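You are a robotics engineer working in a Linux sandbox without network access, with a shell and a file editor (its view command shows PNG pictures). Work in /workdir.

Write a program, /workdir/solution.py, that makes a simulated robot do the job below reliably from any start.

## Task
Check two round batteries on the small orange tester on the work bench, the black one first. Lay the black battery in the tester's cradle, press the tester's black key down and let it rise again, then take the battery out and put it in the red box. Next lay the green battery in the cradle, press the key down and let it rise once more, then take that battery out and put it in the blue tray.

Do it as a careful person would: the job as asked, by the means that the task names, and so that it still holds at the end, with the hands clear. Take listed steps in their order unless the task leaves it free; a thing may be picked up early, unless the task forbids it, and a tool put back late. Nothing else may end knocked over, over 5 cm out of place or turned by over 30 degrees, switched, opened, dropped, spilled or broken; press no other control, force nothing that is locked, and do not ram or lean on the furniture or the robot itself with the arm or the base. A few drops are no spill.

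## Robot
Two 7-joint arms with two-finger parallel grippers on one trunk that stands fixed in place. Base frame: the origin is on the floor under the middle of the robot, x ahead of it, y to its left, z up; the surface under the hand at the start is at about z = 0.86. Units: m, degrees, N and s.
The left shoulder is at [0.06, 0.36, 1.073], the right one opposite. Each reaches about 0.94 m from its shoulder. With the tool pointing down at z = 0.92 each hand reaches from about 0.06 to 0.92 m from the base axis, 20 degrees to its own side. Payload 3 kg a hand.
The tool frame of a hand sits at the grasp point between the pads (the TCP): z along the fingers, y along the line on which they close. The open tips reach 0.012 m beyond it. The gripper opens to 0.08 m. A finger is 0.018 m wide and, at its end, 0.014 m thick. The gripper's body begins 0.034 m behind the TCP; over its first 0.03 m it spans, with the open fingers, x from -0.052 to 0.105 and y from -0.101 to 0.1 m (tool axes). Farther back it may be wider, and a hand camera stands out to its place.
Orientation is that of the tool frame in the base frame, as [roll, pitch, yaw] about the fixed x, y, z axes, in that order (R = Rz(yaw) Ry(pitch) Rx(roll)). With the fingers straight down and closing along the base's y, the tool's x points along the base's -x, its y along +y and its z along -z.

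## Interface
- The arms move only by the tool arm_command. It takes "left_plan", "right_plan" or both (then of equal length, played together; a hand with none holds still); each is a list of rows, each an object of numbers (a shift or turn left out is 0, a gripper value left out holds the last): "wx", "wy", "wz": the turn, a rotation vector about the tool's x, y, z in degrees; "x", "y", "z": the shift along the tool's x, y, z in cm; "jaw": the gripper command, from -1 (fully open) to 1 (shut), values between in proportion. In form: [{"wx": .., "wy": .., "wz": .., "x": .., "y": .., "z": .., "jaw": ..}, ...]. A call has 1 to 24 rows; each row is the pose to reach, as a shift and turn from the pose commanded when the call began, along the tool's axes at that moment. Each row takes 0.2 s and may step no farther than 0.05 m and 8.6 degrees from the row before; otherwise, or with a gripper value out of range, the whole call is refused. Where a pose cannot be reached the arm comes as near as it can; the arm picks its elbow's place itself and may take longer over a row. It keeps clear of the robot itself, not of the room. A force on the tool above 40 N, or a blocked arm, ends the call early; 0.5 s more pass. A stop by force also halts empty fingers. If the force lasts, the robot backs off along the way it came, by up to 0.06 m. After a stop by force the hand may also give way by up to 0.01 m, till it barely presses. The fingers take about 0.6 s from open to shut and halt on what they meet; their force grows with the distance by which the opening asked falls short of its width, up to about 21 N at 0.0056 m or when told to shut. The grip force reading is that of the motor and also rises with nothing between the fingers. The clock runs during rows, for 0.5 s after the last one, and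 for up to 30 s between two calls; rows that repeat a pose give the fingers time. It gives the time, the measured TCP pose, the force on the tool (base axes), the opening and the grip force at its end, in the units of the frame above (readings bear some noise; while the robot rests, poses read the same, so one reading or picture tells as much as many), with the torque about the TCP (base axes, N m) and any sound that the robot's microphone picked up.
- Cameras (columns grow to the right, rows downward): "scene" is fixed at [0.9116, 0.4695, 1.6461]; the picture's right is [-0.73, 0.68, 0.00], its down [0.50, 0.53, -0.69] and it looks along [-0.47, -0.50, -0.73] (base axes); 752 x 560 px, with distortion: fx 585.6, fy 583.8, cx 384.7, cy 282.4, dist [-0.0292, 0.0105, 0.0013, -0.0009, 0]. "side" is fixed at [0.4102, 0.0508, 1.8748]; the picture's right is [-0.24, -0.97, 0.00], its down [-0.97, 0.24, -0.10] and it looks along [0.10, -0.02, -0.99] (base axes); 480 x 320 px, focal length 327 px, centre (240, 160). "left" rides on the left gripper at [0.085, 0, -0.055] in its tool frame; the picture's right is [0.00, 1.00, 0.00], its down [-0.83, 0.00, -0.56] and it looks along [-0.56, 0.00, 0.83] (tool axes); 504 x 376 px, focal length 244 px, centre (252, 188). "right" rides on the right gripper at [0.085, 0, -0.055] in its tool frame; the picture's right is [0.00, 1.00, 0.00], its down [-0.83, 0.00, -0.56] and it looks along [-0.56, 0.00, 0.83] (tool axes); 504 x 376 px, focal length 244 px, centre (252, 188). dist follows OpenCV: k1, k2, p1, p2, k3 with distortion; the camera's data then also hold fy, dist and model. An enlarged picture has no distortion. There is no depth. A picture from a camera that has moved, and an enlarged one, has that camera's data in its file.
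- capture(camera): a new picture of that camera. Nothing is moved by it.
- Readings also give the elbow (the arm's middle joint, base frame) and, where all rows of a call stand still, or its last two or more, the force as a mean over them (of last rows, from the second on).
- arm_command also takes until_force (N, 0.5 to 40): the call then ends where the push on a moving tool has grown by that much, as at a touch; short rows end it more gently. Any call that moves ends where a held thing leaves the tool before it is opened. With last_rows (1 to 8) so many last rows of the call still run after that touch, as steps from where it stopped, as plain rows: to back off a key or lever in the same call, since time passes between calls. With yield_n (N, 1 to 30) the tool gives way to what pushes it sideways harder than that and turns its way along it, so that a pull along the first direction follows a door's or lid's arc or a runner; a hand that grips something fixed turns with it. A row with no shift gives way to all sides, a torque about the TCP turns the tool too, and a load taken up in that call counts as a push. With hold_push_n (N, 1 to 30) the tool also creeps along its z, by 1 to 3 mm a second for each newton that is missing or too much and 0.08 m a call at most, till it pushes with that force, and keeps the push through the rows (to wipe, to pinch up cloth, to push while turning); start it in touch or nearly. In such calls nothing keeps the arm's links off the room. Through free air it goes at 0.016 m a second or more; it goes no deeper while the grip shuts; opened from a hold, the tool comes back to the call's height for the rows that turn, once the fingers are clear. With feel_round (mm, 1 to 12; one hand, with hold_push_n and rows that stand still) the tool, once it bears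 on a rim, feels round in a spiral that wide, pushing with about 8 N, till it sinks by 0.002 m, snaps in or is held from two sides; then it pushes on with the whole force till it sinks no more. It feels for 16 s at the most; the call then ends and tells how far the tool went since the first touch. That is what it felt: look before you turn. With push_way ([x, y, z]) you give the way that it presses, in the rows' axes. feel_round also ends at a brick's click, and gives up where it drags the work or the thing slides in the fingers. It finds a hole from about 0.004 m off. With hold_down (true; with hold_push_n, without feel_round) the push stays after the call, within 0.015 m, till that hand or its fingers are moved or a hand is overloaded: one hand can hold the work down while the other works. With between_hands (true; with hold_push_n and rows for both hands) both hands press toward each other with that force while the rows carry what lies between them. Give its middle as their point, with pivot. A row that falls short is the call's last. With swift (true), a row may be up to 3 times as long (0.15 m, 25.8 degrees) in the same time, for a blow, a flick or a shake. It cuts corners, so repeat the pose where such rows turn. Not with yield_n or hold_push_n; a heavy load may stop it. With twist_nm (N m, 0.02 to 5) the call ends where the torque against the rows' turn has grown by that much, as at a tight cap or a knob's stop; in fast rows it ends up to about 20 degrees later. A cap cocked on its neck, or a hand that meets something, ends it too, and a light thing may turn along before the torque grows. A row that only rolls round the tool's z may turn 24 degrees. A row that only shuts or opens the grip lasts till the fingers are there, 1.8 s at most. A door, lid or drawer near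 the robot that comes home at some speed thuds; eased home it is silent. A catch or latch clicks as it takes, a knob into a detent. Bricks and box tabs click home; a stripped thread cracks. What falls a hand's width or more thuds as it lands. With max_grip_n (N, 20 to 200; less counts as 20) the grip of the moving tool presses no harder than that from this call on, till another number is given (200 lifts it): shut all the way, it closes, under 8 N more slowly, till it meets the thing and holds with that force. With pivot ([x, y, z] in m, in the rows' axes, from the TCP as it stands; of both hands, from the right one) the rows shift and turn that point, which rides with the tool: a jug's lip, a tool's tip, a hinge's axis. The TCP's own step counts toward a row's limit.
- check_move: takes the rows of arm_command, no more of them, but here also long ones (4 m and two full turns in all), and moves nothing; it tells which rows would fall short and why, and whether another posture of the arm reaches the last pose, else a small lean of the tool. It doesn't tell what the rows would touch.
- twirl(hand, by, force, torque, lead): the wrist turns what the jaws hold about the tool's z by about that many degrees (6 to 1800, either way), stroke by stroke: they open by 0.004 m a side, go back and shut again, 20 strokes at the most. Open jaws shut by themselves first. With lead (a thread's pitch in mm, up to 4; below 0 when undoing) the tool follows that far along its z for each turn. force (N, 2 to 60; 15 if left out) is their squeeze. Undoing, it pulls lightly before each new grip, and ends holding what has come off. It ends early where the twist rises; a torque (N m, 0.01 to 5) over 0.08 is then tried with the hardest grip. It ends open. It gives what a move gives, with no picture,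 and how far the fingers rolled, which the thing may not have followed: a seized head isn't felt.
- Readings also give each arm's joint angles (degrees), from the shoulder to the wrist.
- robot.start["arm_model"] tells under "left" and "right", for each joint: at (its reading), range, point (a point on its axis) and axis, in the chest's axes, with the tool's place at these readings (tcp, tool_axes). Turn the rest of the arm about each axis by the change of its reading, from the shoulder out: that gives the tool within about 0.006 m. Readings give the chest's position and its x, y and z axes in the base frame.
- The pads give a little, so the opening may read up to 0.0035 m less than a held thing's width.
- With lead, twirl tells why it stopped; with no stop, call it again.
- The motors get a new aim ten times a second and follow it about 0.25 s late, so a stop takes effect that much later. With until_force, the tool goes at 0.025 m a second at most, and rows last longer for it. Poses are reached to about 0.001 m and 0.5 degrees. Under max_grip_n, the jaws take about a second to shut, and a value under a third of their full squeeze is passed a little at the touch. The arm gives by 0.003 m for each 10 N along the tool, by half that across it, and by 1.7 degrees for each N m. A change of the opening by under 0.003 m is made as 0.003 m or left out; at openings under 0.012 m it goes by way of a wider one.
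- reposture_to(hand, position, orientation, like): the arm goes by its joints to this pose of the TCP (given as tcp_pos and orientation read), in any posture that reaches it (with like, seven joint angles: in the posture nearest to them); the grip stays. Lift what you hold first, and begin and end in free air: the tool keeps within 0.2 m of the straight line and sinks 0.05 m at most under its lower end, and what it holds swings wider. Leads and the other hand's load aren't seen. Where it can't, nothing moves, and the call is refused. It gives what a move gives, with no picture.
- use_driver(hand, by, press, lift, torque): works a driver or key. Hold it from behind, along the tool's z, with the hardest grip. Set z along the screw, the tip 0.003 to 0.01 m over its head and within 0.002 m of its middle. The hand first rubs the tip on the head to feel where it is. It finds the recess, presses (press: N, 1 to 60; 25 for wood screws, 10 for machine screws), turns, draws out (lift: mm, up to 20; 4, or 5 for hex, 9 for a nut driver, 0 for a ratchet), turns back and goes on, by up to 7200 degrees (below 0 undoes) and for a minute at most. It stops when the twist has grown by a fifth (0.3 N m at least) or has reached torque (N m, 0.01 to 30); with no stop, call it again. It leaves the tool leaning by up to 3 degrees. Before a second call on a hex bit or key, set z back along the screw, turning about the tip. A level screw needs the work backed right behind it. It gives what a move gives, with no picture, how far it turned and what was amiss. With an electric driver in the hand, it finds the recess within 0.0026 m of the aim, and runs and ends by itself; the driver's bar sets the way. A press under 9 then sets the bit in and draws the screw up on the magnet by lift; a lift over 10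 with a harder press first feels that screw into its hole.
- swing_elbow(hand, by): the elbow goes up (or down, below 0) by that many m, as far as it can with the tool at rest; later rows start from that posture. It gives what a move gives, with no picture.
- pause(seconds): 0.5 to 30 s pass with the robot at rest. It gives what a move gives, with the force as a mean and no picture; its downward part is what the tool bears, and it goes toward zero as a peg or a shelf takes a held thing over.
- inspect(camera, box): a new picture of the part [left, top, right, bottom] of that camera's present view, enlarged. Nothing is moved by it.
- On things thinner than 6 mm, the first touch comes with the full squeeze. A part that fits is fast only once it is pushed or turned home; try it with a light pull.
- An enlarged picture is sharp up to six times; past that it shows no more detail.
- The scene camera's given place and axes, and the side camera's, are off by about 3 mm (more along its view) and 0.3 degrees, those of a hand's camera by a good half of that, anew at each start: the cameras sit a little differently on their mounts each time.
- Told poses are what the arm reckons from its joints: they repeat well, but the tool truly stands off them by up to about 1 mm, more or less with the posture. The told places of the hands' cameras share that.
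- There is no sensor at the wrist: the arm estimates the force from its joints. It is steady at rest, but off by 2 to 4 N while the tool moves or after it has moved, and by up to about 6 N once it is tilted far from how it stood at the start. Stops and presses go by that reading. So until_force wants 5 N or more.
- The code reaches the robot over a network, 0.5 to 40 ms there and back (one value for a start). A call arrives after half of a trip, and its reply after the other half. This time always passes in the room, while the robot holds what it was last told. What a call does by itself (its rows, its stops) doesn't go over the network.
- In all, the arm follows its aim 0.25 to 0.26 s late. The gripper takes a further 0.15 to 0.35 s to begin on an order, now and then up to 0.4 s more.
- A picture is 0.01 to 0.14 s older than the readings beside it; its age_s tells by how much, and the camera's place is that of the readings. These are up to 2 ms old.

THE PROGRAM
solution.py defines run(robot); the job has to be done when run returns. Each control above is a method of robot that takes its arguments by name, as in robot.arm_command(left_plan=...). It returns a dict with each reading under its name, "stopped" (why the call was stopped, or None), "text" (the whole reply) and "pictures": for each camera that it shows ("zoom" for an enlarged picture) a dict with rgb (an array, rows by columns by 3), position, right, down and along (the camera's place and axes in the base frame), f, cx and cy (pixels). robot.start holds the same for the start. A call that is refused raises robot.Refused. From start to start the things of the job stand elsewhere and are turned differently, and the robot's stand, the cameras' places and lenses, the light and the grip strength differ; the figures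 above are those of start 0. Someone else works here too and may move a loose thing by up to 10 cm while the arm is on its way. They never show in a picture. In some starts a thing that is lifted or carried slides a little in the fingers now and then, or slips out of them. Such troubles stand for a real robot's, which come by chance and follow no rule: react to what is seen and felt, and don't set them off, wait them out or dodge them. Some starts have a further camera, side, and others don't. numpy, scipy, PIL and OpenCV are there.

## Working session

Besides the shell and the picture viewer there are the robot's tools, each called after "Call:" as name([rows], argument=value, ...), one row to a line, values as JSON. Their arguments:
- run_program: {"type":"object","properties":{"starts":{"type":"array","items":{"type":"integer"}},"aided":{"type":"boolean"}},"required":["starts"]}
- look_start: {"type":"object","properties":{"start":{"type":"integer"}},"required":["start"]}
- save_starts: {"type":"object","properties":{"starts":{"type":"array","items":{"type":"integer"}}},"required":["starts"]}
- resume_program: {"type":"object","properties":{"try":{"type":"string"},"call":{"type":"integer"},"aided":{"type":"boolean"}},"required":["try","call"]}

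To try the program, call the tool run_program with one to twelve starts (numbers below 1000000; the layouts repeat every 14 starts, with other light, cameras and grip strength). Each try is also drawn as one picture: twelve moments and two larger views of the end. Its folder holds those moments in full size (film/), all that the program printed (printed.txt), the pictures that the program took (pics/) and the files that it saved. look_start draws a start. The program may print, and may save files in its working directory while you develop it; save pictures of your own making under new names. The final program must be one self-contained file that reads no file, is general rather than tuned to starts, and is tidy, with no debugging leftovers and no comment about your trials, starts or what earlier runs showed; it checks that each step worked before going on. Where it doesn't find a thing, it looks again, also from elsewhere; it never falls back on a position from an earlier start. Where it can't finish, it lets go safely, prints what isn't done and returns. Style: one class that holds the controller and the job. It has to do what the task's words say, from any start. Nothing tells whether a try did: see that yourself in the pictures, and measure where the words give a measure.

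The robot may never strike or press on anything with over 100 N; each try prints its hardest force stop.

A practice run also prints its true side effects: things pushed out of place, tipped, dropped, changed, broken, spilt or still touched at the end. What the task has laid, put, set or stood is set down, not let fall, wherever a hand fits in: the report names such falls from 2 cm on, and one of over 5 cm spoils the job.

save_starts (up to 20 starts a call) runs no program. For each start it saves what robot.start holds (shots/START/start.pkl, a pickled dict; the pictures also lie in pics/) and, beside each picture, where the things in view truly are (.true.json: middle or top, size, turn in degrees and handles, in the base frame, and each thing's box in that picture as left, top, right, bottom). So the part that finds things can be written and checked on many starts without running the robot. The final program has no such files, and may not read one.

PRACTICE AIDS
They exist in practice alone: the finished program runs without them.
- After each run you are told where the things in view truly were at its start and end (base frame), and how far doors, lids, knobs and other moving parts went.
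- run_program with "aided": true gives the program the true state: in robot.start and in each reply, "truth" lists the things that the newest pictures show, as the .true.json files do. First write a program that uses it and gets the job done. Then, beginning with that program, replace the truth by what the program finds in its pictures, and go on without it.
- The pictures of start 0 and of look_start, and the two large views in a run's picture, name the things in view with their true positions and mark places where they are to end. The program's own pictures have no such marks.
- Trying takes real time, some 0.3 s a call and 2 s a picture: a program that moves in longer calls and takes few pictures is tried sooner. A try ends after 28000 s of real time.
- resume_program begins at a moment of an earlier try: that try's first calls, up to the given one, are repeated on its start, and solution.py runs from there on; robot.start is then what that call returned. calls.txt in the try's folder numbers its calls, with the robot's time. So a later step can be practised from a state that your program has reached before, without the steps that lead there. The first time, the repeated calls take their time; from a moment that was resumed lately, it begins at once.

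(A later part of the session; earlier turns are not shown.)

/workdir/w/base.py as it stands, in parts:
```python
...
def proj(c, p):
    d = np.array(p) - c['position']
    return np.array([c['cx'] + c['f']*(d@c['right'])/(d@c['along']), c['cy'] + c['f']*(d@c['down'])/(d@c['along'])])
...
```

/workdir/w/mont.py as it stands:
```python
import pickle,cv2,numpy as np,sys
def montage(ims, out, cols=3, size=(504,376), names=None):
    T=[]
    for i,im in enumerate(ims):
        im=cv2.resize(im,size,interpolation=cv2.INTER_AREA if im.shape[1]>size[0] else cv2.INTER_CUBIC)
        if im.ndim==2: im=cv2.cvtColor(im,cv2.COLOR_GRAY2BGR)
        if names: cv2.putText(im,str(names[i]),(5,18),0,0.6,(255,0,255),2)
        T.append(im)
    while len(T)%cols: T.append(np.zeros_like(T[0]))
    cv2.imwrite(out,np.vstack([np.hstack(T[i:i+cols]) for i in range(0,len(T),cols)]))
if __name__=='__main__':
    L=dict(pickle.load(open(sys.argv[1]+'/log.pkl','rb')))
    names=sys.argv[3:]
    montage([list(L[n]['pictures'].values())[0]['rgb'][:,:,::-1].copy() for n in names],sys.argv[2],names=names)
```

View /workdir/w/a.png

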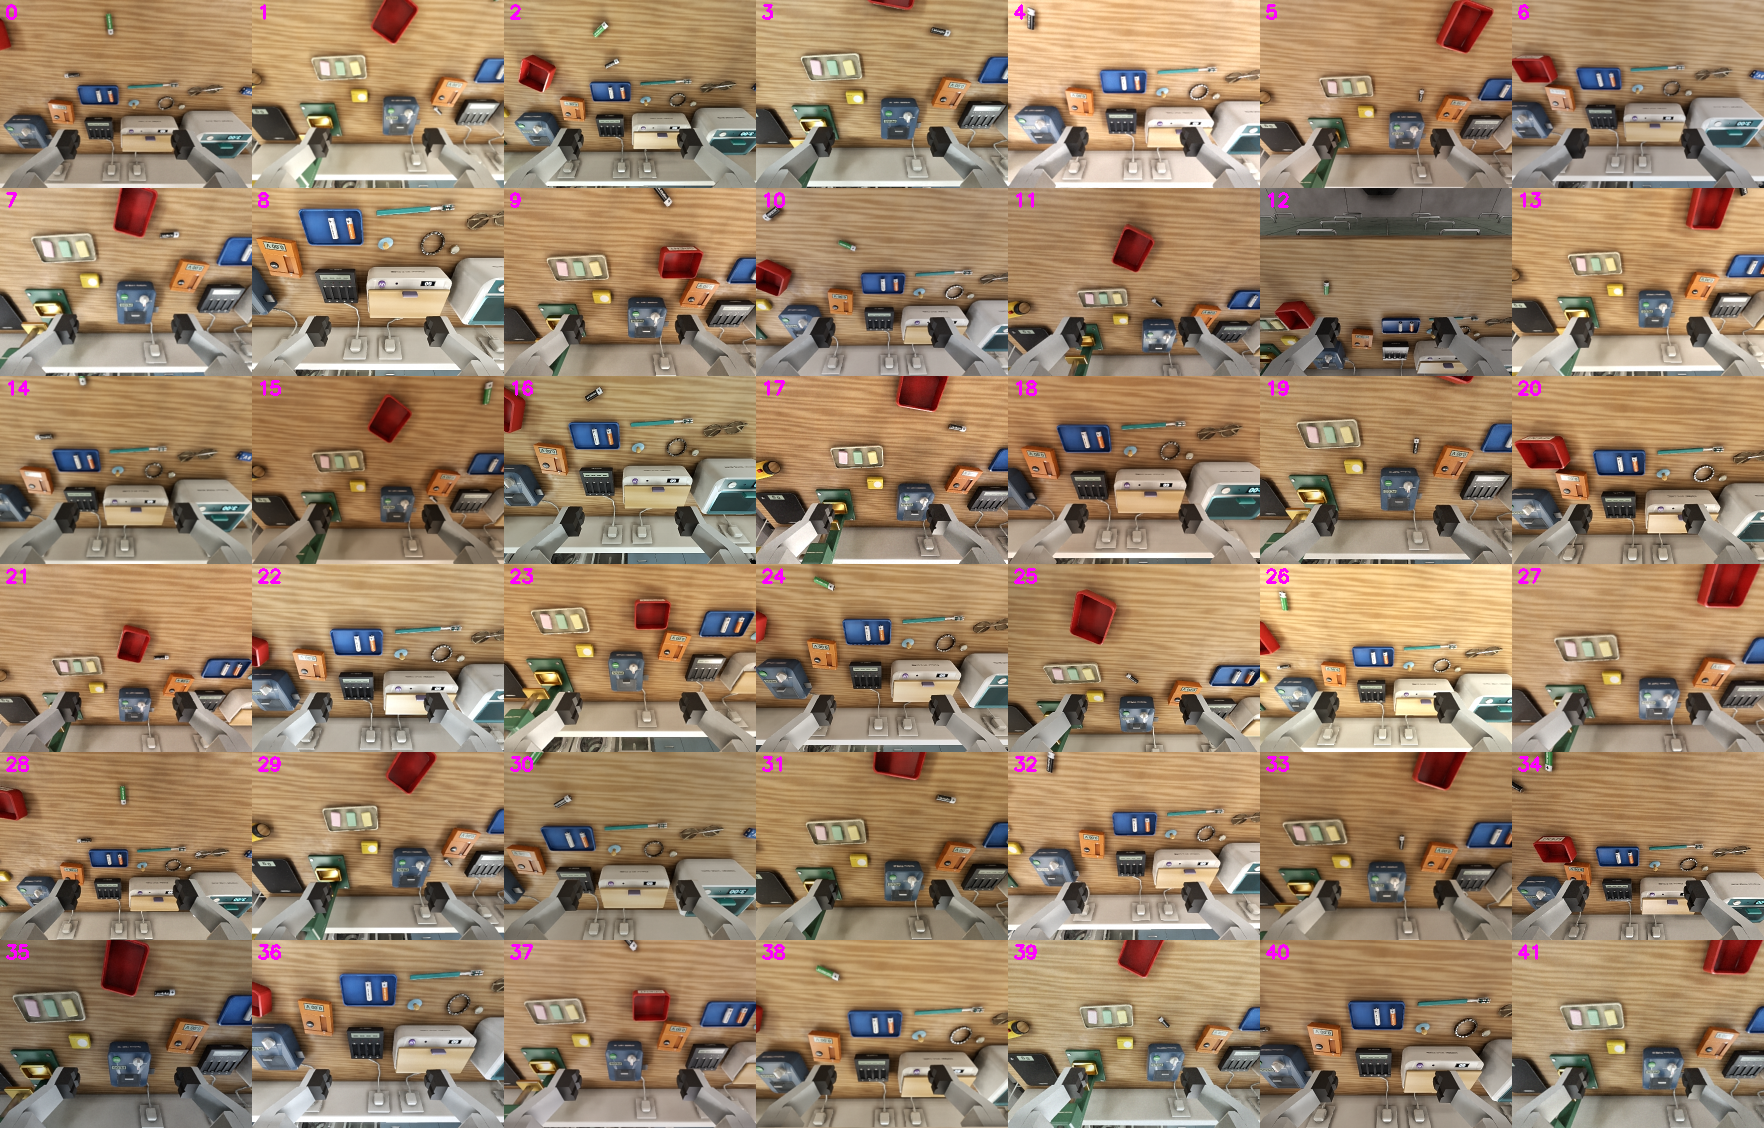

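```bash
cd /workdir; cat > w/data.py <<'EOF'
import pickle,json,glob,numpy as np
def load(i):
    s=pickle.load(open(f'/workdir/shots/{i}/start.pkl','rb'))
    T={}; per={}
    for f in glob.glob(f'/workdir/shots/{i}/pics/*.true.json'):
        cam=f.split('_')[-1].split('.')[0]
        per[cam]=json.load(open(f))['things']
        for t in per[cam]: T[(t['name'],tuple(t.get('centre',t.get('top'))))]=t
    return s,list(T.values()),per
def things(L):
    o={}
    cr=[t for t in L if t['name']=='battery tester cradle']
    for t in L:
        n=t['name']
        if n=='battery': o['black']=(np.array(t['centre']),t['yaw'])
        if n=='rechargeable battery' and t['centre'][2]<0.869: o['green']=(np.array(t['centre']),t['yaw'])
        if n=='spent battery box': o['box']=(np.array(t['centre']),t['yaw'])
        if n=='battery tray' and 'top' in t: o['tray']=(np.array(t['top']),t['yaw'])
        if n=='battery tester cradle': o['tester']=(np.array(t['top'])-[0.015,0.018,0],t['yaw']+90)
    return o
EOF
python3 -c "
import cv2,numpy as np,sys
sys.path.insert(0,'w')
from mont import montage
from data import *
from base import proj
A={'tester':[], 'black':[], 'green':[]}
for i in range(80):
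    s,L,per=load(i); o=things(L)
    for cam in ('scene','left','right'):
        c=s['pictures'][cam]
        for n in A:
            u=proj(c,o[n][0]); d=(o[n][0]-c['position'])@c['along']
            r=c['f']*(0.08 if n=='tester' else 0.04)/d
            H,W=c['rgb'].shape[:2]
            if r<u[0]<W-r and r<u[1]<H-r: A[n].append((c['rgb'][int(u[1]-r):int(u[1]+r),int(u[0]-r):int(u[0]+r),::-1].copy(),f'{i}{cam[0]}'))
for n in A:
    a=A[n][:160]
    montage([x[0] for x in a],f'w/{n}.png',16,(104,104),[x[1] for x in a])
"
```

```text
(no output)
```

View /workdir/w/tester.png

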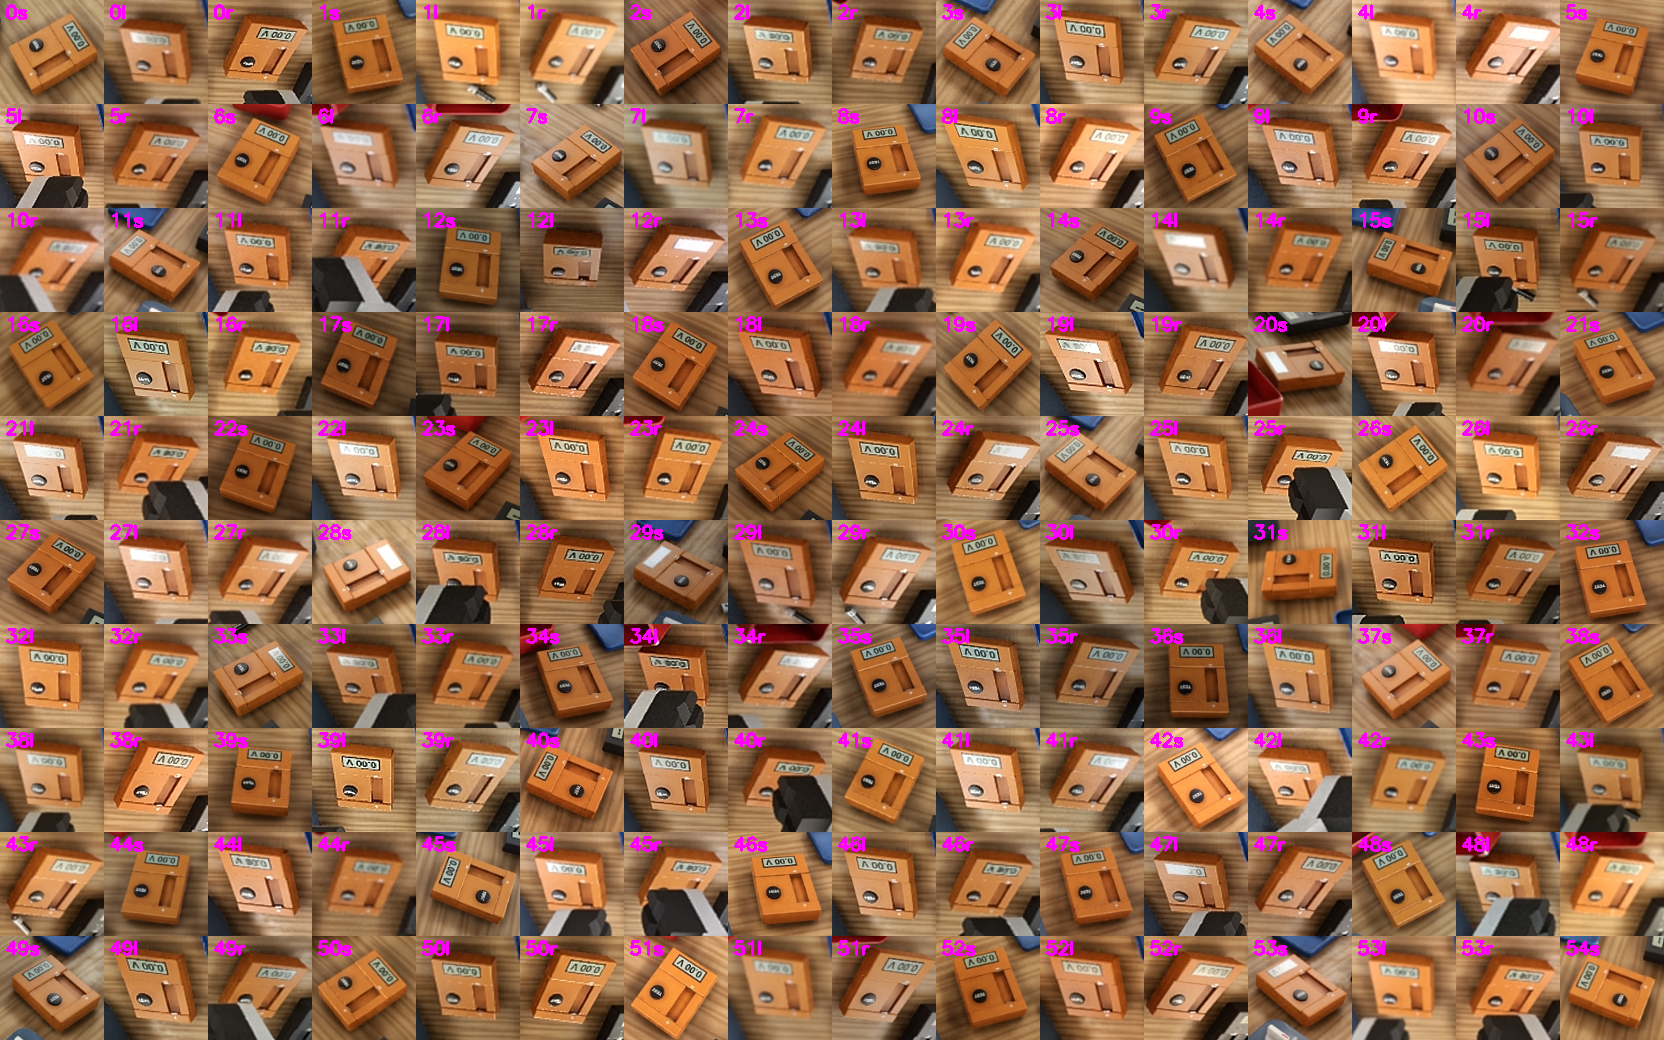

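View /workdir/w/black.png

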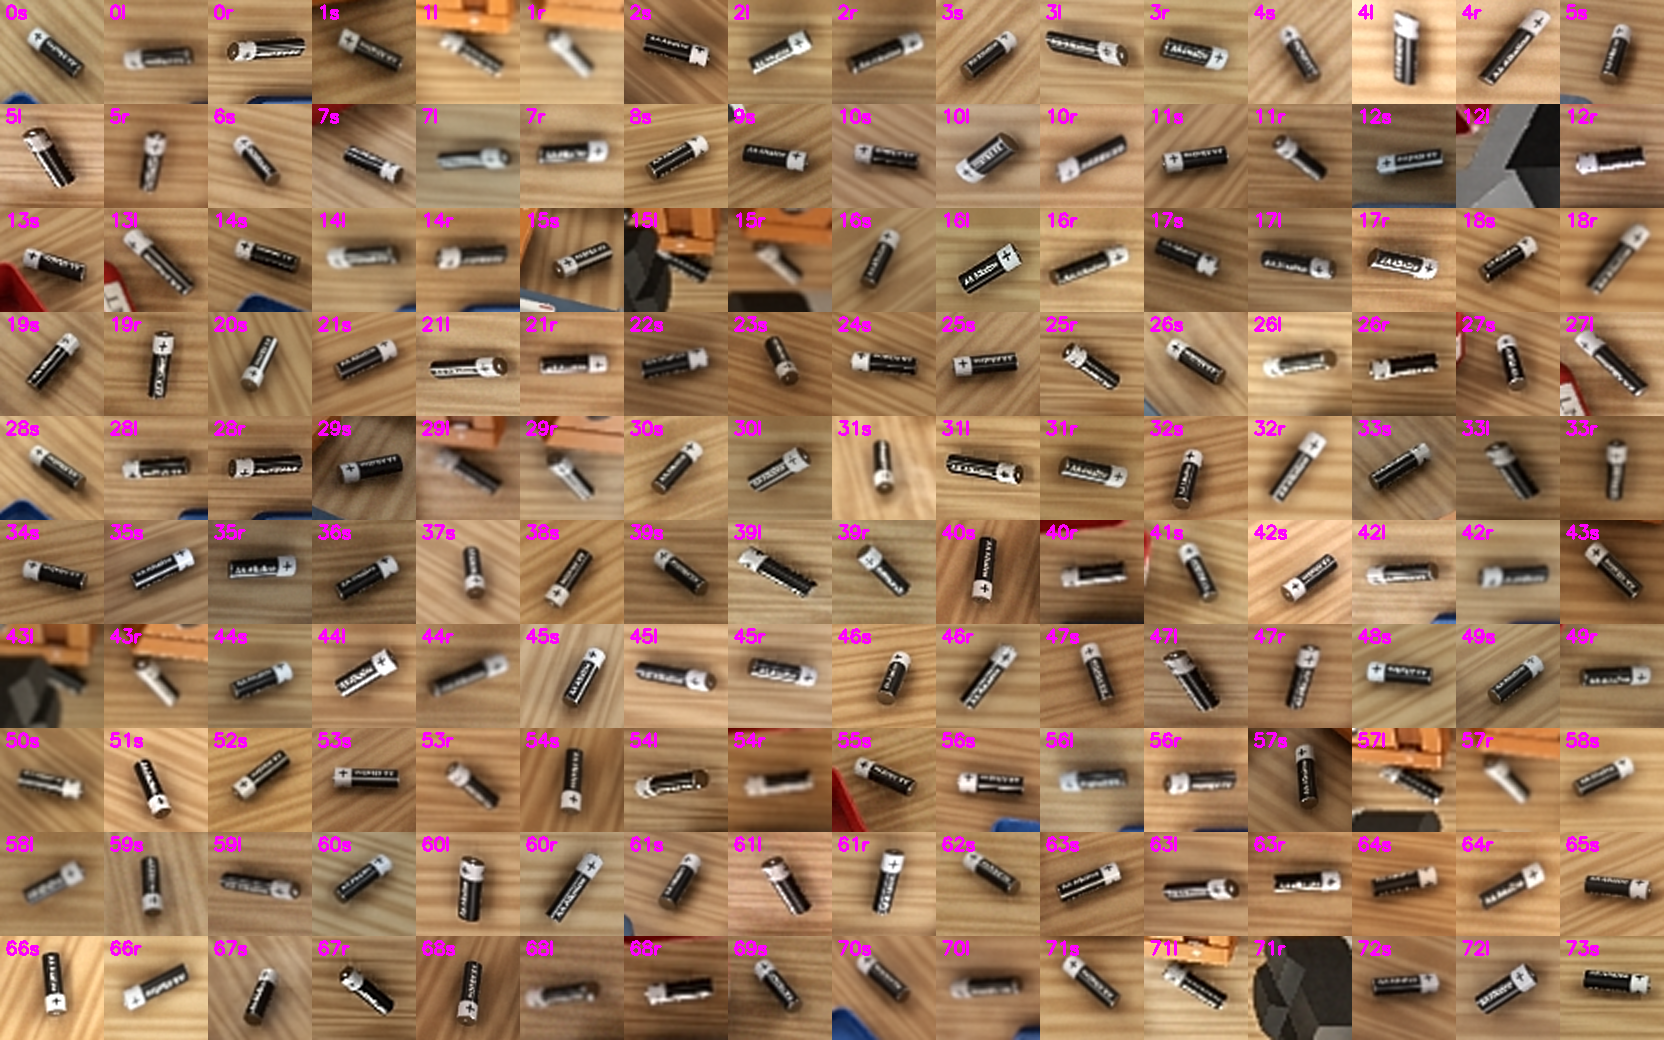

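```bash
cd /workdir; python3 -c "
import sys
sys.path.insert(0,'w')
from data import *
import collections
D=collections.defaultdict(list)
for i in range(80):
    s,L,per=load(i); o=things(L); t0=o['tester'][0]
    for t in L:
        if 'size' in t and 'centre' in t:
            D[(t['name'],tuple(t['size']),tuple(t['foot_top_z']))].append(tuple(np.round(np.array(t['centre'][:2])-t0[:2],3).tolist()))
for k,v in sorted(D.items()): print(k,len(v),sorted(set(v))[:3])
"
```

```text
('baby soother', (0.044, 0.032, 0.036), (0.86, 0.896)) 53 [(-0.04, 0.295)]
('battery', (0.05, 0.013, 0.013), (0.86, 0.873)) 80 [(-0.318, -0.09), (-0.305, 0.019), (-0.298, -0.123)]
('battery charger', (0.118, 0.125, 0.032), (0.86, 0.892)) 8 [(0.1, 0.145)]
('battery tester', (0.085, 0.11, 0.03), (0.86, 0.89)) 14 [(0.0, 0.0)]
('battery tray', (0.15, 0.085, 0.016), (0.86, 0.876)) 61 [(-0.08, 0.16)]
('furred tap aerator', (0.024, 0.024, 0.013), (0.86, 0.873)) 4 [(-0.025, 0.49)]
('label printer', (0.155, 0.17, 0.059), (0.86, 0.919)) 8 [(0.11, -0.157)]
('link bracelet', (0.064, 0.064, 0.011), (0.86, 0.871)) 18 [(-0.04, 0.425)]
('rechargeable battery', (0.05, 0.013, 0.013), (0.86, 0.873)) 80 [(-0.379, 0.056), (-0.377, 0.237), (-0.369, 0.025)]
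('rechargeable battery', (0.05, 0.013, 0.013), (0.863, 0.876)) 143 [(-0.08, 0.16), (-0.08, 0.205)]
('soap scrap', (0.03, 0.048, 0.011), (0.863, 0.874)) 167 [(-0.09, -0.43), (-0.09, -0.38), (-0.09, -0.33)]
('soap scrap dish', (0.17, 0.08, 0.014), (0.86, 0.874)) 52 [(-0.09, -0.38)]
('spent battery box', (0.1, 0.08, 0.045), (0.86, 0.905)) 80 [(-0.302, -0.129), (-0.282, -0.209), (-0.275, -0.276)]
('tape cassette', (0.06, 0.05, 0.02), (0.86, 0.88)) 28 [(0.02, -0.325)]
('toothbrush', (0.184, 0.012, 0.015), (0.86, 0.875)) 59 [(-0.12, 0.362)]
('uv steriliser box', (0.235, 0.15, 0.074), (0.86, 0.934)) 6 [(0.106, 0.36)]
```

```bash
cd /workdir; cat > w/core1.py <<'EOF'
import itertools
from types import SimpleNamespace

import cv2
import numpy as np
from scipy.spatial.transform import Rotation

HANDS = {'left': 1, 'right': -1}
DOWN = np.diag([-1.0, 1.0, -1.0])
UP = np.array([0, 0, 1.0, 0, 0, 0])
TIP = 0.012
OPEN, ACROSS, ENDWISE = 0.08, 0.024, 0.066
RADIUS, LENGTH = 0.0067, 0.05
CELL, ORIGIN, SHAPE = 0.002, np.array([0.15, -0.75]), (475, 750)
MARGINS = (0.002, 0.005, 0.009, 0.015)
CRADLE = np.array([0.01235, 0.0199])
KEY = np.array([0.0179, -0.0197])
TESTER_HEIGHT, WALL_HEIGHT, KEY_HEIGHT, SEAT_HEIGHT = 0.030, 0.028, 0.032, 0.022
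CONTAINERS = {'box': dict(size=(0.100, 0.080), height=0.045, floor=0.003, wall=0.004),
              'tray': dict(size=(0.150, 0.085), height=0.016, floor=0.003, wall=0.006)}


def wrap(angle):
    return (np.asarray(angle) + 180.0) % 360.0 - 180.0


def combinations(*choices):
    return np.array(list(itertools.product(*choices)), float)


def lattice(xs, ys, zs, step=0.008):
    return combinations(*[np.linspace(a, b, 1 + int(np.ceil(abs(b - a) / step))) for a, b in (xs, ys, zs)])


def attitude(pose):
    pose = np.asarray(pose, float)
    angles = np.stack([pose[..., 3], pose[..., 5], -pose[..., 4]], -1)
    return Rotation.from_euler('ZXY', angles, degrees=True).as_matrix() @ DOWN


def direction(yaw, slope=0.0):
    yaw, slope = np.radians(yaw), np.radians(slope)
    return np.array([np.cos(yaw) * np.cos(slope), np.sin(yaw) * np.cos(slope), np.sin(slope)])


def on_thing(thing, offset, height=0.0):
    return thing[:3] + offset[0] * direction(thing[3]) + offset[1] * direction(thing[3] + 90) + [0, 0, height]


def project(view, points):
    local = (np.asarray(points) - view.position) @ view.axes
    return view.centre + view.f * local[..., :2] / np.maximum(local[..., 2:], 1e-3)


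BODY = np.vstack([lattice((-0.019, 0.019), (-0.098, 0.098), (-0.034, -0.034)),
                  lattice((-0.022, 0.022), (-0.103, 0.103), (-0.045, -0.045)),
                  lattice((-0.031, 0.031), (-0.103, 0.103), (-0.08, -0.08), 0.015),
                  lattice((-0.052, -0.028), (-0.018, 0.018), (-0.044, -0.044)),
                  lattice((0.07, 0.105), (-0.014, 0.014), (-0.046, -0.046))])


def fingers(gap):
    one = np.vstack([lattice((-0.009, 0.009), (gap / 2, gap / 2 + 0.014), (TIP, TIP), 0.005),
                     lattice((-0.011, 0.011), (gap / 2 + 0.02, gap / 2 + 0.02), (-0.014, -0.014)),
                     lattice((-0.011, 0.011), (gap / 2 + 0.027, gap / 2 + 0.027), (-0.022, -0.022))])
    return np.vstack([one, one * [1, -1, 1]])


def tip_drop(pitch):
    pitch = np.radians(pitch)
    return TIP * np.cos(pitch) + 0.009 * np.abs(np.sin(pitch))


def bite(pitch):
    return 0.006 * np.clip(np.asarray(pitch) / 8.0, -1, 1)


class BatteryCheck:
    def __init__(self, robot):
        self.robot = robot
        self.reply = robot.start
        self.bench = 0.86
        self.things = {}
        self.pose, self.gap, self.held = {}, {}, None
        self.mount_error = {hand: np.zeros(3) for hand in HANDS}
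        for hand in HANDS:
            self.pose[hand] = np.zeros(6)
            self.pose[hand] = self.measured(hand)
            self.gap[hand] = OPEN

    # ---------------------------------------------------------------- arms
    def measured(self, hand):
        matrix = Rotation.from_euler('xyz', self.reply[hand + '_orientation'], degrees=True).as_matrix()
        spin, roll, lean = Rotation.from_matrix(matrix @ DOWN).as_euler('ZXY', degrees=True)
        spin = self.pose[hand][3] + wrap(spin - self.pose[hand][3])
        return np.r_[self.reply[hand + '_tcp_pos'], spin, -lean, roll]

    def arm_strain(self, hand, poses):
        shoulder = np.array([0.06, 0.36 * HANDS[hand], 1.073])
        arm = np.einsum('...ji,...j->...i', attitude(poses), poses[..., :3] - shoulder)
        stretch = np.hypot(np.hypot(arm[..., 0], arm[..., 1]) - 0.088, arm[..., 2] - 0.207)
        twist = wrap(np.degrees(np.arctan2(arm[..., 1], -arm[..., 0])) - 45 * HANDS[hand])
        return stretch, twist

    def wound(self, hand, pose):
        pose = np.array(pose, float)
        twist = self.arm_strain(hand, pose)[1]
        middle = np.degrees(np.arctan2(pose[1] - 0.36 * HANDS[hand], pose[0] - 0.06)) - 45 * HANDS[hand]
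        pose[3] += 360 * np.round((middle - twist - pose[3]) / 360)
        return pose

    def within_reach(self, hand, pose):
        pose = np.array(pose, float)
        outward = pose[:2] - [0.06, 0.36 * HANDS[hand]]
        for _ in range(3):
            pose[:2] -= max(0.0, self.arm_strain(hand, pose)[0] - 0.712) * outward / np.linalg.norm(outward)
        return pose

    def follow(self, hand, waypoints, step=0.04, gap=None, settle=0, **options):
        if gap is not None:
            self.gap[hand] = gap
        poses, previous = [], self.pose[hand]
        for point in waypoints:
            change = point - previous
            count = np.ceil(max(np.linalg.norm(change[:3]) / step, np.linalg.norm(change[3:]) / 7.0) - 1e-6)
            poses += [previous + change * share / count for share in np.arange(1, count + 1)]
            previous = point
        poses += [previous] * settle
        for first in range(0, len(poses), 24):
            start, frame, rows = self.pose[hand], attitude(self.pose[hand]), []
            for pose in poses[first:first + 24]:
                shift = 100 * frame.T @ (pose[:3] - start[:3])
                turn = Rotation.from_matrix(frame.T @ attitude(pose)).as_rotvec(degrees=True)
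                values = [*shift, *turn, 1 - 2 * self.gap[hand] / OPEN]
                rows.append(dict(zip(('x', 'y', 'z', 'wx', 'wy', 'wz', 'jaw'), map(float, values))))
            self.reply = self.robot.arm_command(**{hand + '_plan': rows}, **options)
            self.pose[hand] = pose
            if self.reply['stopped'] or 'out of reach' in self.reply['text']:
                self.pose[hand] = self.measured(hand)
                raise RuntimeError(f"the {hand} arm stopped: {self.reply['stopped'] or 'out of reach'}")

    def set_gap(self, hand, gap):
        if gap != self.gap[hand]:
            self.follow(hand, [], gap=gap, settle=4)

    def travel(self, hand, goal, gap=None, settle=2):
        start, goal = self.pose[hand], self.wound(hand, goal)
        change = goal - start
        count = 2 + int(max(np.linalg.norm(change[:2]) / 0.009, np.linalg.norm(change[3:]) / 1.7) // 4 * 4) + 3
        path = np.linspace(start, goal, count)
        points = self.hand_points(max(self.gap[hand], gap or 0), self.held)
        for _ in range(2):
            path[1:-1] = [self.within_reach(hand, pose) for pose in path[1:-1]]
            level = (path[:, 2] + 0.012 - self.headroom(path, points, MARGINS[-1])).max()
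            path[:, 2] = np.maximum(np.linspace(start[2], goal[2], count), level)
        self.follow(hand, [path[0]] * int(path[0, 2] > start[2]) + [*path[4::4], goal], gap=gap, settle=settle)

    def park(self, hand):
        spot = np.array([0.33, 0.60 * HANDS[hand], 1.12, 0, 0, 0])
        if np.linalg.norm(self.pose[hand][:3] - spot[:3]) > 0.02:
            self.follow(hand, [self.within_reach(hand, self.pose[hand] + UP * max(0.0, 1.03 - self.pose[hand][2])),
                               spot], gap=OPEN)

    def take_turn(self, hand):
        for other in HANDS:
            if other != hand:
                self.park(other)

    def centre_on(self, hand, pose):
        """Take out what the arm's friction leaves of a sideways error; return the commanded pose."""
        for _ in range(3):
            error = pose[:2] - self.measured(hand)[:2]
            if np.linalg.norm(error) < 0.0005:
                break
            self.follow(hand, [self.pose[hand] + np.r_[0.7 * error, 0, 0, 0, 0]], settle=2)

    def approach(self, hand, pose):
        """Come straight down, on guard, to just above the pose."""
        above = self.wound(hand, pose + 0.009 * UP)
        self.follow(hand, [above], step=0.01, settle=2, until_force=10)
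        self.centre_on(hand, pose)

    def touch_down(self, hand, height):
        """Creep down until the hand rests on something near the expected height; return where it does."""
        for depth in (0.002, 0.005):
            self.follow(hand, [self.pose[hand] + UP * (height - depth - self.pose[hand][2])], step=0.0015, settle=2)
            reached = self.measured(hand)[2]
            if reached - self.pose[hand][2] > 0.001:
                break
        return reached

    def rise(self, hand, by, step=0.015):
        self.follow(hand, [self.pose[hand] + UP * 0.012, self.within_reach(hand, self.pose[hand] + UP * by)], step=step)

    # ---------------------------------------------------------------- room
    def hand_points(self, gap, held=None):
        points = [BODY + [0, 0, 0.003], fingers(gap)]
        if held is not None:
            points.append(held.centre + np.linspace(-0.025, 0.025, 9)[:, None] * held.axis + [0, 0, RADIUS])
        return np.vstack(points)

    def headroom(self, poses, points, margin):
        world = poses[:, None, :3] + points @ attitude(poses).transpose(0, 2, 1)
        cells = np.clip(np.rint((world[..., :2] - ORIGIN) / CELL).astype(int), 0, np.array(SHAPE) - 1)
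        return (world[..., 2] - self.widened[margin][cells[..., 0], cells[..., 1]]).min(1)

    def region(self, thing, size, offset=(0, 0)):
        cells = ORIGIN + CELL * np.moveaxis(np.indices(SHAPE), 0, -1) - on_thing(thing, offset)[:2]
        return ((np.abs(cells @ direction(thing[3])[:2]) <= size[0] / 2)
                & (np.abs(cells @ direction(thing[3] + 90)[:2]) <= size[1] / 2))

    def update_map(self, without=None):
        heights = self.surveyed.copy()
        tester = self.things['tester']
        heights[self.region(tester, (0.112, 0.087))] = TESTER_HEIGHT
        heights[self.region(tester, (0.054, 0.087), (CRADLE[0], 0))] = WALL_HEIGHT
        heights[self.region(tester, (0.022, 0.022), KEY)] = KEY_HEIGHT
        for name, kind in CONTAINERS.items():
            heights[self.region(self.things[name], np.add(kind['size'], 0.002))] = kind['height']
            inside = self.region(self.things[name], np.subtract(kind['size'], 2 * kind['wall']))
            heights[inside] = kind['floor'] + 2 * RADIUS * self.contents[name][inside]
        for colour in ('black', 'green'):
            if colour != without:
                cells = self.region(self.things[colour], (LENGTH, 2 * RADIUS))
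                heights[cells] = np.maximum(heights[cells], self.things[colour][2] + RADIUS - self.bench)
        self.widened = {}
        for margin in MARGINS:
            disc = cv2.getStructuringElement(cv2.MORPH_ELLIPSE, (2 * int(round(margin / CELL)) + 1,) * 2)
            self.widened[margin] = self.bench + cv2.dilate(heights, disc)

    def cost(self, hand, poses, points):
        """How awkward the poses are for the arm and how close to other things; infinite where they can't be had."""
        stretch, twist = self.arm_strain(hand, poses)
        stretch = np.maximum(stretch, self.arm_strain(hand, poses + 0.045 * UP)[0])
        cost = 0.1 * np.abs(poses[:, 4]) + 150 * np.maximum(stretch - 0.695, 0) + 0.004 * np.abs(twist)
        cost[(stretch > 0.712) | (np.abs(twist) > 158)] = np.inf
        for margin, penalty in zip(MARGINS, (np.inf, 12.0, 3.0, 1.0)):
            live = np.flatnonzero(np.isfinite(cost))
            if len(live):
                cost[live[self.headroom(poses[live], points, margin) < 0]] += penalty
        return cost

    # ---------------------------------------------------------------- planning
    def grasps(self, colour):
        battery = self.things[colour]
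        seated = self.lies_in(colour, 'tester')
        floor = self.bench + WALL_HEIGHT if seated else battery[2] - RADIUS
        yaw = self.things['tester'][3] if seated else battery[3]
        ways = [(turn, shift, ACROSS) for turn in (0, 180) for shift in ((0,) if seated else (0, -0.008, 0.008))]
        if not seated:
            ways += [(90, 0, ENDWISE), (-90, 0, ENDWISE)]
        found = []
        for hand, (turn, shift, gap) in itertools.product(HANDS, ways):
            poses = combinations([0], [0], [0], [yaw + turn], np.arange(-28, 29, 4), [0])
            poses[:, 2] = floor + tip_drop(poses[:, 4])
            frames = attitude(poses)
            along = shift + bite(poses[:, 4])
            depth = (battery[2] - poses[:, 2] - frames[:, 2, 0] * along) / frames[:, 2, 2]
            poses[:, :2] = battery[:2] - frames[:, :2, 0] * along[:, None] - frames[:, :2, 2] * depth[:, None]
            costs = self.cost(hand, poses + 0.003 * UP, self.hand_points(gap)) + 250 * abs(shift) + 6 * (gap == ENDWISE)
            costs += 3 * (seated and turn != 0)
            lift = 0.0 if seated else 0.002
            for pose, frame, cost in zip(poses, frames, costs):
                if np.isfinite(cost):
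                    found.append(SimpleNamespace(
                        hand=hand, pose=pose, gap=gap, cost=cost, lift=lift, pitch=pose[4],
                        centre=frame.T @ (battery[:3] - pose[:3] - [0, 0, lift]),
                        axis=frame.T @ direction(battery[3], battery[4])))
        return sorted(found, key=lambda grasp: grasp.cost)

    def release(self, held, goal):
        """The best pose in which to let go of the held battery at the goal, with its cost."""
        tester = self.things['tester']
        if goal == 'tester':
            if held.gap == ENDWISE:
                return None, np.inf
            spots, floor = on_thing(tester, CRADLE)[None, :2], self.bench + SEAT_HEIGHT
            spins, lifts, slack = [tester[3] + (180 if held.axis[0] > 0 else 0)], [0], 4.5
        elif goal == 'bench':
            spots, floor = self.free_spots(), self.bench
            spins, lifts, slack = np.arange(0, 360, 15), [0], 13
        else:
            kind, container = CONTAINERS[goal], self.things[goal]
            reach = kind['size'][0] / 2 - 0.032
            spots = np.array([on_thing(container, (s, 0))[:2] for s in np.linspace(-reach, reach, 13 if reach > 0.03 else 3)])
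            floor = self.bench + kind['floor']
            spins, lifts, slack = container[3] + np.arange(0, 360, 15), [0, 0.006], 13
        options = combinations(range(len(spots)), lifts, spins, np.arange(-28, 29, 2 if goal == 'tester' else 4))
        poses = np.c_[np.zeros((len(options), 3)), options[:, 2:], np.zeros(len(options))]
        frames = attitude(poses)
        axis, offset = frames @ held.axis, frames @ held.centre
        slope = np.degrees(np.arcsin(np.abs(axis[:, 2])))
        tips = (self.bench + WALL_HEIGHT if goal == 'tester' else floor) + tip_drop(poses[:, 4])
        poses[:, :2] = spots[options[:, 0].astype(int)] - offset[:, :2]
        poses[:, 2] = np.maximum(tips, floor + RADIUS + LENGTH / 2 * np.abs(axis[:, 2]) - offset[:, 2]) + options[:, 1]
        costs = 0.3 * slope + 1000 * options[:, 1] + 0.003 * np.abs(wrap(poses[:, 3] - held.pose[3]))
        if goal == 'tester':
            costs += 3 * (held.axis[0] > 0)
        if goal == 'bench':
            costs += 0.05 * np.abs(wrap(np.degrees(np.arctan2(axis[:, 1], axis[:, 0])) - tester[3]))
        if goal == 'box':
            costs += 30 * np.linalg.norm(poses[:, :2] + offset[:, :2] - self.things[goal][:2], axis=1)
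        poses, costs = poses[slope < slack], costs[slope < slack]
        if not len(poses):
            return None, np.inf
        costs += self.cost(held.hand, poses + 0.003 * UP, self.hand_points(held.gap, None if goal == 'tester' else held))
        return poses[costs.argmin()], costs.min()

    def free_spots(self):
        free = (self.widened[MARGINS[0]] < self.bench + 0.004).astype(np.uint8)
        room = CELL * cv2.distanceTransform(free, cv2.DIST_L2, 5)
        spots = combinations(np.arange(0.44, 0.69, 0.02), np.arange(-0.3, 0.31, 0.02))
        cells = np.rint((spots - ORIGIN) / CELL).astype(int)
        merit = np.minimum(room[cells[:, 0], cells[:, 1]], 0.11) - 0.2 * np.linalg.norm(spots - [0.58, 0], axis=1)
        return spots[np.argsort(-merit)[:3]]

    def plan(self, colour, goal):
        """Choose a grasp from which the battery can go to the goal, or else to a free spot on the bench."""
        self.update_map(without=colour)
        grasps = self.grasps(colour)
        best, lowest = None, np.inf
        for target, detour in ((goal, 0.0), ('bench', 14.0)):
            for grasp in grasps:
                if grasp.cost + detour < lowest:
                    pose, cost = self.release(grasp, target)
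                    if grasp.cost + cost + detour < lowest:
                        best, lowest = (grasp, target), grasp.cost + cost + detour
        if best is None:
            raise RuntimeError(f'there is no room to grasp the {colour} battery')
        return best

    def lies_in(self, colour, goal):
        battery, thing = self.things[colour], self.things[goal]
        if goal == 'tester':
            miss = battery[:3] - on_thing(thing, CRADLE, SEAT_HEIGHT + RADIUS)
            return (np.linalg.norm(miss[:2]) < 0.006 and abs(miss[2]) < 0.003 and abs(battery[4]) < 5
                    and abs(wrap(battery[3] - thing[3])) < 10)
        kind = CONTAINERS[goal]
        miss = battery[:3] - thing[:3]
        return (abs(miss @ direction(thing[3])) < kind['size'][0] / 2 and abs(miss @ direction(thing[3] + 90)) < kind['size'][1] / 2
                and miss[2] < kind['floor'] + RADIUS + 0.004)

    # ---------------------------------------------------------------- job
    def aside(self, hand, pose, height, sideways=0.045):
        """A second place to look from: beside the pose, on the side that is easier to reach."""
        options = [pose + UP * height + np.r_[direction(pose[3] + turn) * sideways, 0, 0, 0] for turn in (90, -90)]
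        return self.within_reach(hand, min(options, key=lambda option: self.arm_strain(hand, option)[0]))

    def hover(self, hand, pose, gap=None):
        """Go to the pose, or as much higher as leaves room round the hand."""
        points = self.hand_points(max(self.gap[hand], gap or 0), self.held)
        pose = pose + UP * max(0.0, 0.012 - self.headroom(pose[None], points, MARGINS[-1])[0])
        self.travel(hand, self.within_reach(hand, pose), gap=gap, settle=3)

    def check_grip(self, hand):
        width = LENGTH if self.held.gap == ENDWISE else 2 * RADIUS
        if abs(self.reply[hand + '_finger_gap'] - width) > 0.004:
            raise RuntimeError('the battery is not in the fingers')

    def pick(self, colour, goal):
        grasp, target = self.plan(colour, goal)
        hand = grasp.hand
        self.take_turn(hand)
        self.hover(hand, self.aside(hand, grasp.pose, 0.06), gap=0.05)
        first = self.close_up(hand, self.things[colour][:3], 0.05)
        self.hover(hand, grasp.pose + 0.05 * UP)
        self.measure_battery(colour, [first, self.close_up(hand, self.things[colour][:3], 0.05)])
        grasp, target = self.plan(colour, goal)
        hand = grasp.hand
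        self.take_turn(hand)
        self.hover(hand, grasp.pose + 0.04 * UP, gap=grasp.gap)
        self.approach(hand, grasp.pose)
        touch = self.touch_down(hand, grasp.pose[2])
        if grasp.lift:
            self.follow(hand, [self.pose[hand] + UP * (touch + grasp.lift - self.pose[hand][2])], settle=1)
        self.set_gap(hand, 0.0)
        self.held = grasp
        self.check_grip(hand)
        self.note('gripped', colour, hand)
        self.rise(hand, 0.03)
        self.check_grip(hand)
        self.note('lifted', colour, hand)
        return target

    def put(self, colour, target):
        hand = self.held.hand
        for look in range(3):
            pose, cost = self.release(self.held, target)
            if not np.isfinite(cost):
                target = 'bench'
                pose, cost = self.release(self.held, target)
            if look and np.linalg.norm(pose[:2] - self.pose[hand][:2]) < 0.02 and abs(wrap(pose[3] - self.pose[hand][3])) < 20:
                break
            self.hover(hand, pose + (0.035 if target == 'tester' else 0.05) * UP)
            self.check_grip(hand)
            self.measure_held(colour)
            if target != 'bench':
                self.measure_goal(hand, target)
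                self.update_map(without=colour)
        self.hover(hand, pose + 0.025 * UP)
        self.approach(hand, pose)
        self.note('low', colour, hand)
        self.check_grip(hand)
        self.follow(hand, [self.pose[hand] + UP * (pose[2] + 0.0005 - self.pose[hand][2])], step=0.0015, settle=2)
        self.note('down', colour, hand)
        frame = attitude(self.pose[hand])
        axis = frame @ self.held.axis
        self.things[colour] = np.r_[self.pose[hand][:3] + frame @ self.held.centre, np.degrees(np.arctan2(axis[1], axis[0])), 0]
        gap, self.held = self.held.gap, None
        self.set_gap(hand, gap)
        self.rise(hand, 0.03)
        self.hover(hand, pose + 0.05 * UP, gap=0.05)
        first = self.close_up(hand, self.things[colour][:3], 0.05)
        self.hover(hand, self.aside(hand, pose, 0.06))
        self.measure_battery(colour, [first, self.close_up(hand, self.things[colour][:3], 0.05)])
        self.update_map()

    def recover(self):
        for hand in HANDS:
            if self.pose[hand][2] < 1.0:
                self.rise(hand, 0.06)
        self.held = None
        self.survey()

    def bring(self, colour, goal):
        for _ in range(8):
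            try:
                self.put(colour, self.pick(colour, goal))
                if self.lies_in(colour, goal):
                    return
            except RuntimeError as trouble:
                print('setback:', trouble)
                self.recover()
        raise RuntimeError(f'the {colour} battery did not get to the {goal}')

    def key_pose(self):
        tester, best = self.things['tester'], (np.inf, None, None)
        for hand in HANDS:
            poses = combinations([0], [0], [0], tester[3] + np.array([0, -30, 30]), np.arange(0, 29, 4), [0])
            poses[:, 2] = self.bench + KEY_HEIGHT + tip_drop(poses[:, 4])
            tips = np.c_[bite(poses[:, 4]), np.zeros(len(poses)), np.full(len(poses), TIP)]
            poses[:, :2] = on_thing(tester, KEY)[:2] - np.einsum('nij,nj->ni', attitude(poses), tips)[:, :2]
            costs = self.cost(hand, poses - 0.003 * UP, BODY + [0, 0, 0.003]) + 0.03 * np.abs(poses[:, 3] - tester[3])
            costs += 4 * (self.pose[hand][2] > 1.1)
            if costs.min() < best[0]:
                best = (costs.min(), hand, poses[costs.argmin()])
        if best[1] is None:
            raise RuntimeError('the key is out of reach')
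        return best[1:]

    def press_key(self, colour):
        hand, pose = self.key_pose()
        self.take_turn(hand)
        self.hover(hand, pose + 0.035 * UP, gap=0.0)
        self.measure_goal(hand, 'tester')
        hand, pose = self.key_pose()
        self.approach(hand, pose)
        self.note('key_before', colour, hand)
        for depth in np.arange(0.008, 0.03, 0.004):
            self.follow(hand, [self.pose[hand] + UP * (pose[2] - depth - self.pose[hand][2])], step=0.0015, settle=2)
            print('   key', depth, round(pose[2] - self.measured(hand)[2], 4), self.reply[hand + '_ft_force'], self.reply.get('heard'))
            if 'click' in self.reply['text'] or self.reply[hand + '_ft_force'][2] > 30:
                break
        self.note('key_down', colour, hand)
        self.rise(hand, 0.04)
        print('   risen', self.reply.get('heard'))

    def run(self):
        self.calibrate()
        self.survey()
        for colour, container in (('black', 'box'), ('green', 'tray')):
            self.bring(colour, 'tester')
            self.press_key(colour)
            self.bring(colour, container)
        for hand in HANDS:
            self.park(hand)

    # ---------------------------------------------------------------- cameras
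    def camera(self, hand):
        pose = self.measured(hand)
        frame = attitude(pose)
        return SimpleNamespace(position=pose[:3] + frame @ [0.085, 0, -0.055], f=244.4, centre=np.array([252.0, 188.0]),
                               axes=frame @ np.array([[0, 1, 0], [-0.827, 0, -0.562], [-0.562, 0, 0.827]]).T)

    def close_up(self, hand, point, radius):
        camera = self.camera(hand)
        corners = project(camera, point + radius * combinations((-1, 1), (-1, 1), (0,)) * 0.85)
        box = np.clip(np.r_[corners.min(0), corners.max(0)], 0, [504, 376] * 2)
        return self.view(self.robot.inspect(camera=hand, box=[int(edge) for edge in box]), 'zoom', hand)

    def survey_views(self):
        for hand in HANDS:
            self.park(hand)
        views = [self.view(self.robot.capture(camera=name), name) for name in ('scene', 'side') if name in self.robot.start['pictures']]
        for hand, side in HANDS.items():
            for x, y, z, pitch in ((0.40, 0.20, 1.12, -15), (0.60, 0.28, 1.10, -15), (0.77, 0.22, 1.06, 0),
                                   (0.66 if side > 0 else 0.52, 0.04, 1.08, -10)):
                self.follow(hand, [np.array([x, side * y, z, 0, pitch, 0])], settle=2)
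                views.append(self.view(self.robot.capture(camera=hand), hand, hand))
            self.park(hand)
        return views
EOF
cat > w/dev1.py <<'EOF'

import pickle, traceback
class Dev(BatteryCheck):
    def __init__(s, robot):
        super().__init__(robot); s.log=[]; s.tag='start'; s.truth={}; s.learn(robot.start)
    def learn(s, rep):
        for t in rep.get('truth', []):
            n=t['name']
            if n=='rechargeable battery':
                if 'green' not in s.truth:
                    if t['centre'][2]<0.869: s.truth['green']=t
                    continue
                tray=s.truth.get('battery tray')
                if t['tilt']==0 and t['centre'][2]==0.87 and t['yaw'] in (-177.0,-174.0): s.truth['tray%d'%t['yaw']]=t
                elif t['centre'][2]==0.87 and any(k.startswith('tray-') and abs(v['yaw']-t['yaw'])<3 for k,v in s.truth.items()): pass
                else: s.truth['green']=t
            elif n=='battery': s.truth['black']=t
            elif n=='battery tray':
                if 'top' in t: s.truth[n]=t
            elif n=='soap scrap': pass
            else: s.truth[n]=t
    def true(s, name):
        T=s.truth
        if name in ('black','green'): t=T[name]; return np.r_[t['centre'], t['yaw'], 0]
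        if name=='box': t=T['spent battery box']; return np.r_[t['centre'][:2],0.86,t['yaw'],0]
        if name=='tray': t=T['battery tray']; return np.r_[t['top'][:2],0.86,t['yaw'],0]
        t=T['battery tester cradle']; p=np.r_[t['top'][:2],0.86,t['yaw']+90,0]; p[:3]=on_thing(p,-CRADLE); return p
    def view(s, rep, key, hand=None):
        s.learn(rep)
        s.log.append(dict(tag=s.tag, pic=rep['pictures'][key], key=key, hand=hand, truth=dict(s.truth), raw=rep.get('truth'), pose=hand and s.measured(hand), gap=hand and s.reply[hand+'_finger_gap'], time=s.reply['time'], held=s.held, things={k:v.copy() for k,v in s.things.items()}))
        return rep
    def follow(s,*a,**k):
        try: super().follow(*a,**k)
        finally:
            old={k:v for k,v in s.truth.items()}
            s.learn(s.reply)
            if s.reply.get('heard'): print('   heard', s.reply['heard'], s.reply['time'])
            for k,v in s.truth.items():
                if k in old and 'size' in v and not (s.held and k in('black','green')):
                    a,b=(np.array(t.get('centre',t.get('top'))) for t in (old[k],v))
                    if np.linalg.norm(a-b)>0.006: print('   MOVED',k,a,b,old[k].get('yaw'),v.get('yaw'),'t',s.reply['time'],s.tag,{h:np.round(s.pose[h][:3],2) for h in HANDS})
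    def calibrate(s):
        s.tag='calib'
        for hand in HANDS:
            s.view(s.robot.inspect(camera=hand, box=[104,235,400,345]),'zoom',hand)
    def survey(s):
        s.tag='survey%d'%sum(l['tag'].startswith('survey') and l['key']=='scene' for l in s.log)
        s.survey_views()
        s.things={n:s.true(n) for n in ('black','green','box','tray','tester')}
        H=np.zeros(SHAPE,np.float32)
        T=s.truth
        def stamp(c,yaw,size,top):
            r=s.region(np.r_[c,yaw],size); H[r]=np.maximum(H[r],top-0.86)
        for k,t in T.items():
            if 'foot_top_z' in t and k not in ('black','green','spent battery box','battery tester') and not k.startswith('tray-'):
                if k=='label printer': stamp(np.array(t['centre'])+[0,-0.013,0],t['yaw'],(0.13,0.17),0.923)
                else: stamp(t['centre'],t['yaw'],t['size'],t['foot_top_z'][1])
            if k=='label word dial': stamp(t['centre'],0,(0.03,0.03),0.935)
        s.surveyed=H
        s.contents={n:np.zeros(SHAPE,bool) for n in CONTAINERS}
        for k,t in T.items():
            if k.startswith('tray-'): s.contents['tray']|=s.region(np.r_[t['centre'],t['yaw']],(0.052,0.015))
        s.update_map()
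        print('survey done', s.reply['time'], {k:np.round(v,3).tolist() for k,v in s.things.items()})
    def measure_battery(s, colour, views):
        for l in s.log[-2:]: l['tag']='battery_'+colour
        new=s.true(colour)
        print('   battery', colour, s.truth[colour]['centre'], s.truth[colour]['yaw'], s.truth[colour]['tilt'], 't', s.reply['time'])
        moved=np.linalg.norm(new[:2]-s.things[colour][:2])>0.02
        s.things[colour]=new
        if moved: raise RuntimeError('battery moved')
    def inhand(s, colour, hand):
        q=s.measured(hand); F=attitude(q); t=s.truth[colour]
        return F.T@(np.array(t['centre'])-q[:3]), F.T@direction(t['yaw'])
    def measure_held(s, colour):
        s.note('held', colour, s.held.hand)
        s.held.centre, s.held.axis = s.inhand(colour, s.held.hand)
    def measure_goal(s, hand, goal):
        s.tag='goal_'+goal
        s.view(s.robot.capture(camera=hand),hand,hand)
        if goal=='tester': s.close_up(hand, on_thing(s.things[goal],(0,0),0.03), 0.075)
        s.things[goal]=s.true(goal)
    def note(s, tag, colour, hand):
        s.tag=tag+'_'+colour
        if tag.startswith('key'):
            s.view(s.robot.capture(camera=hand),hand,hand); return
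        if tag in ('gripped','held','low'):
            s.view(s.robot.inspect(camera=hand, box=[152,180,352,330]),'zoom',hand)
        c,a=s.inhand(colour,hand); t=s.truth[colour]
        print('  ',tag,colour,hand,'pose',np.round(s.measured(hand),4).tolist(),'in hand mm',np.round(c*1000,1),'plan',np.round(s.held.centre*1000,1),'yaw',round(float(wrap(t['yaw']-s.measured(hand)[3]))),'tilt',t['tilt'],'gap',s.reply[hand+'_finger_gap'],'F',s.reply[hand+'_ft_force'],'t',s.reply['time'])
    def plan(s, colour, goal):
        g,t=super().plan(colour,goal); print('plan',colour,goal,'->',t,g.hand,np.round(g.pose,3).tolist(),g.gap,round(g.cost,1)); return g,t

def run(robot):
    d=Dev(robot)
    try: d.run()
    except Exception: traceback.print_exc(file=__import__('sys').stdout)
    for l in d.log: l['held']=l['held'] and dict(vars(l['held']))
    pickle.dump(d.log,open('log.pkl','wb'))
EOF
cat w/core1.py w/dev1.py > solution.py
```

```text
(no output)
```

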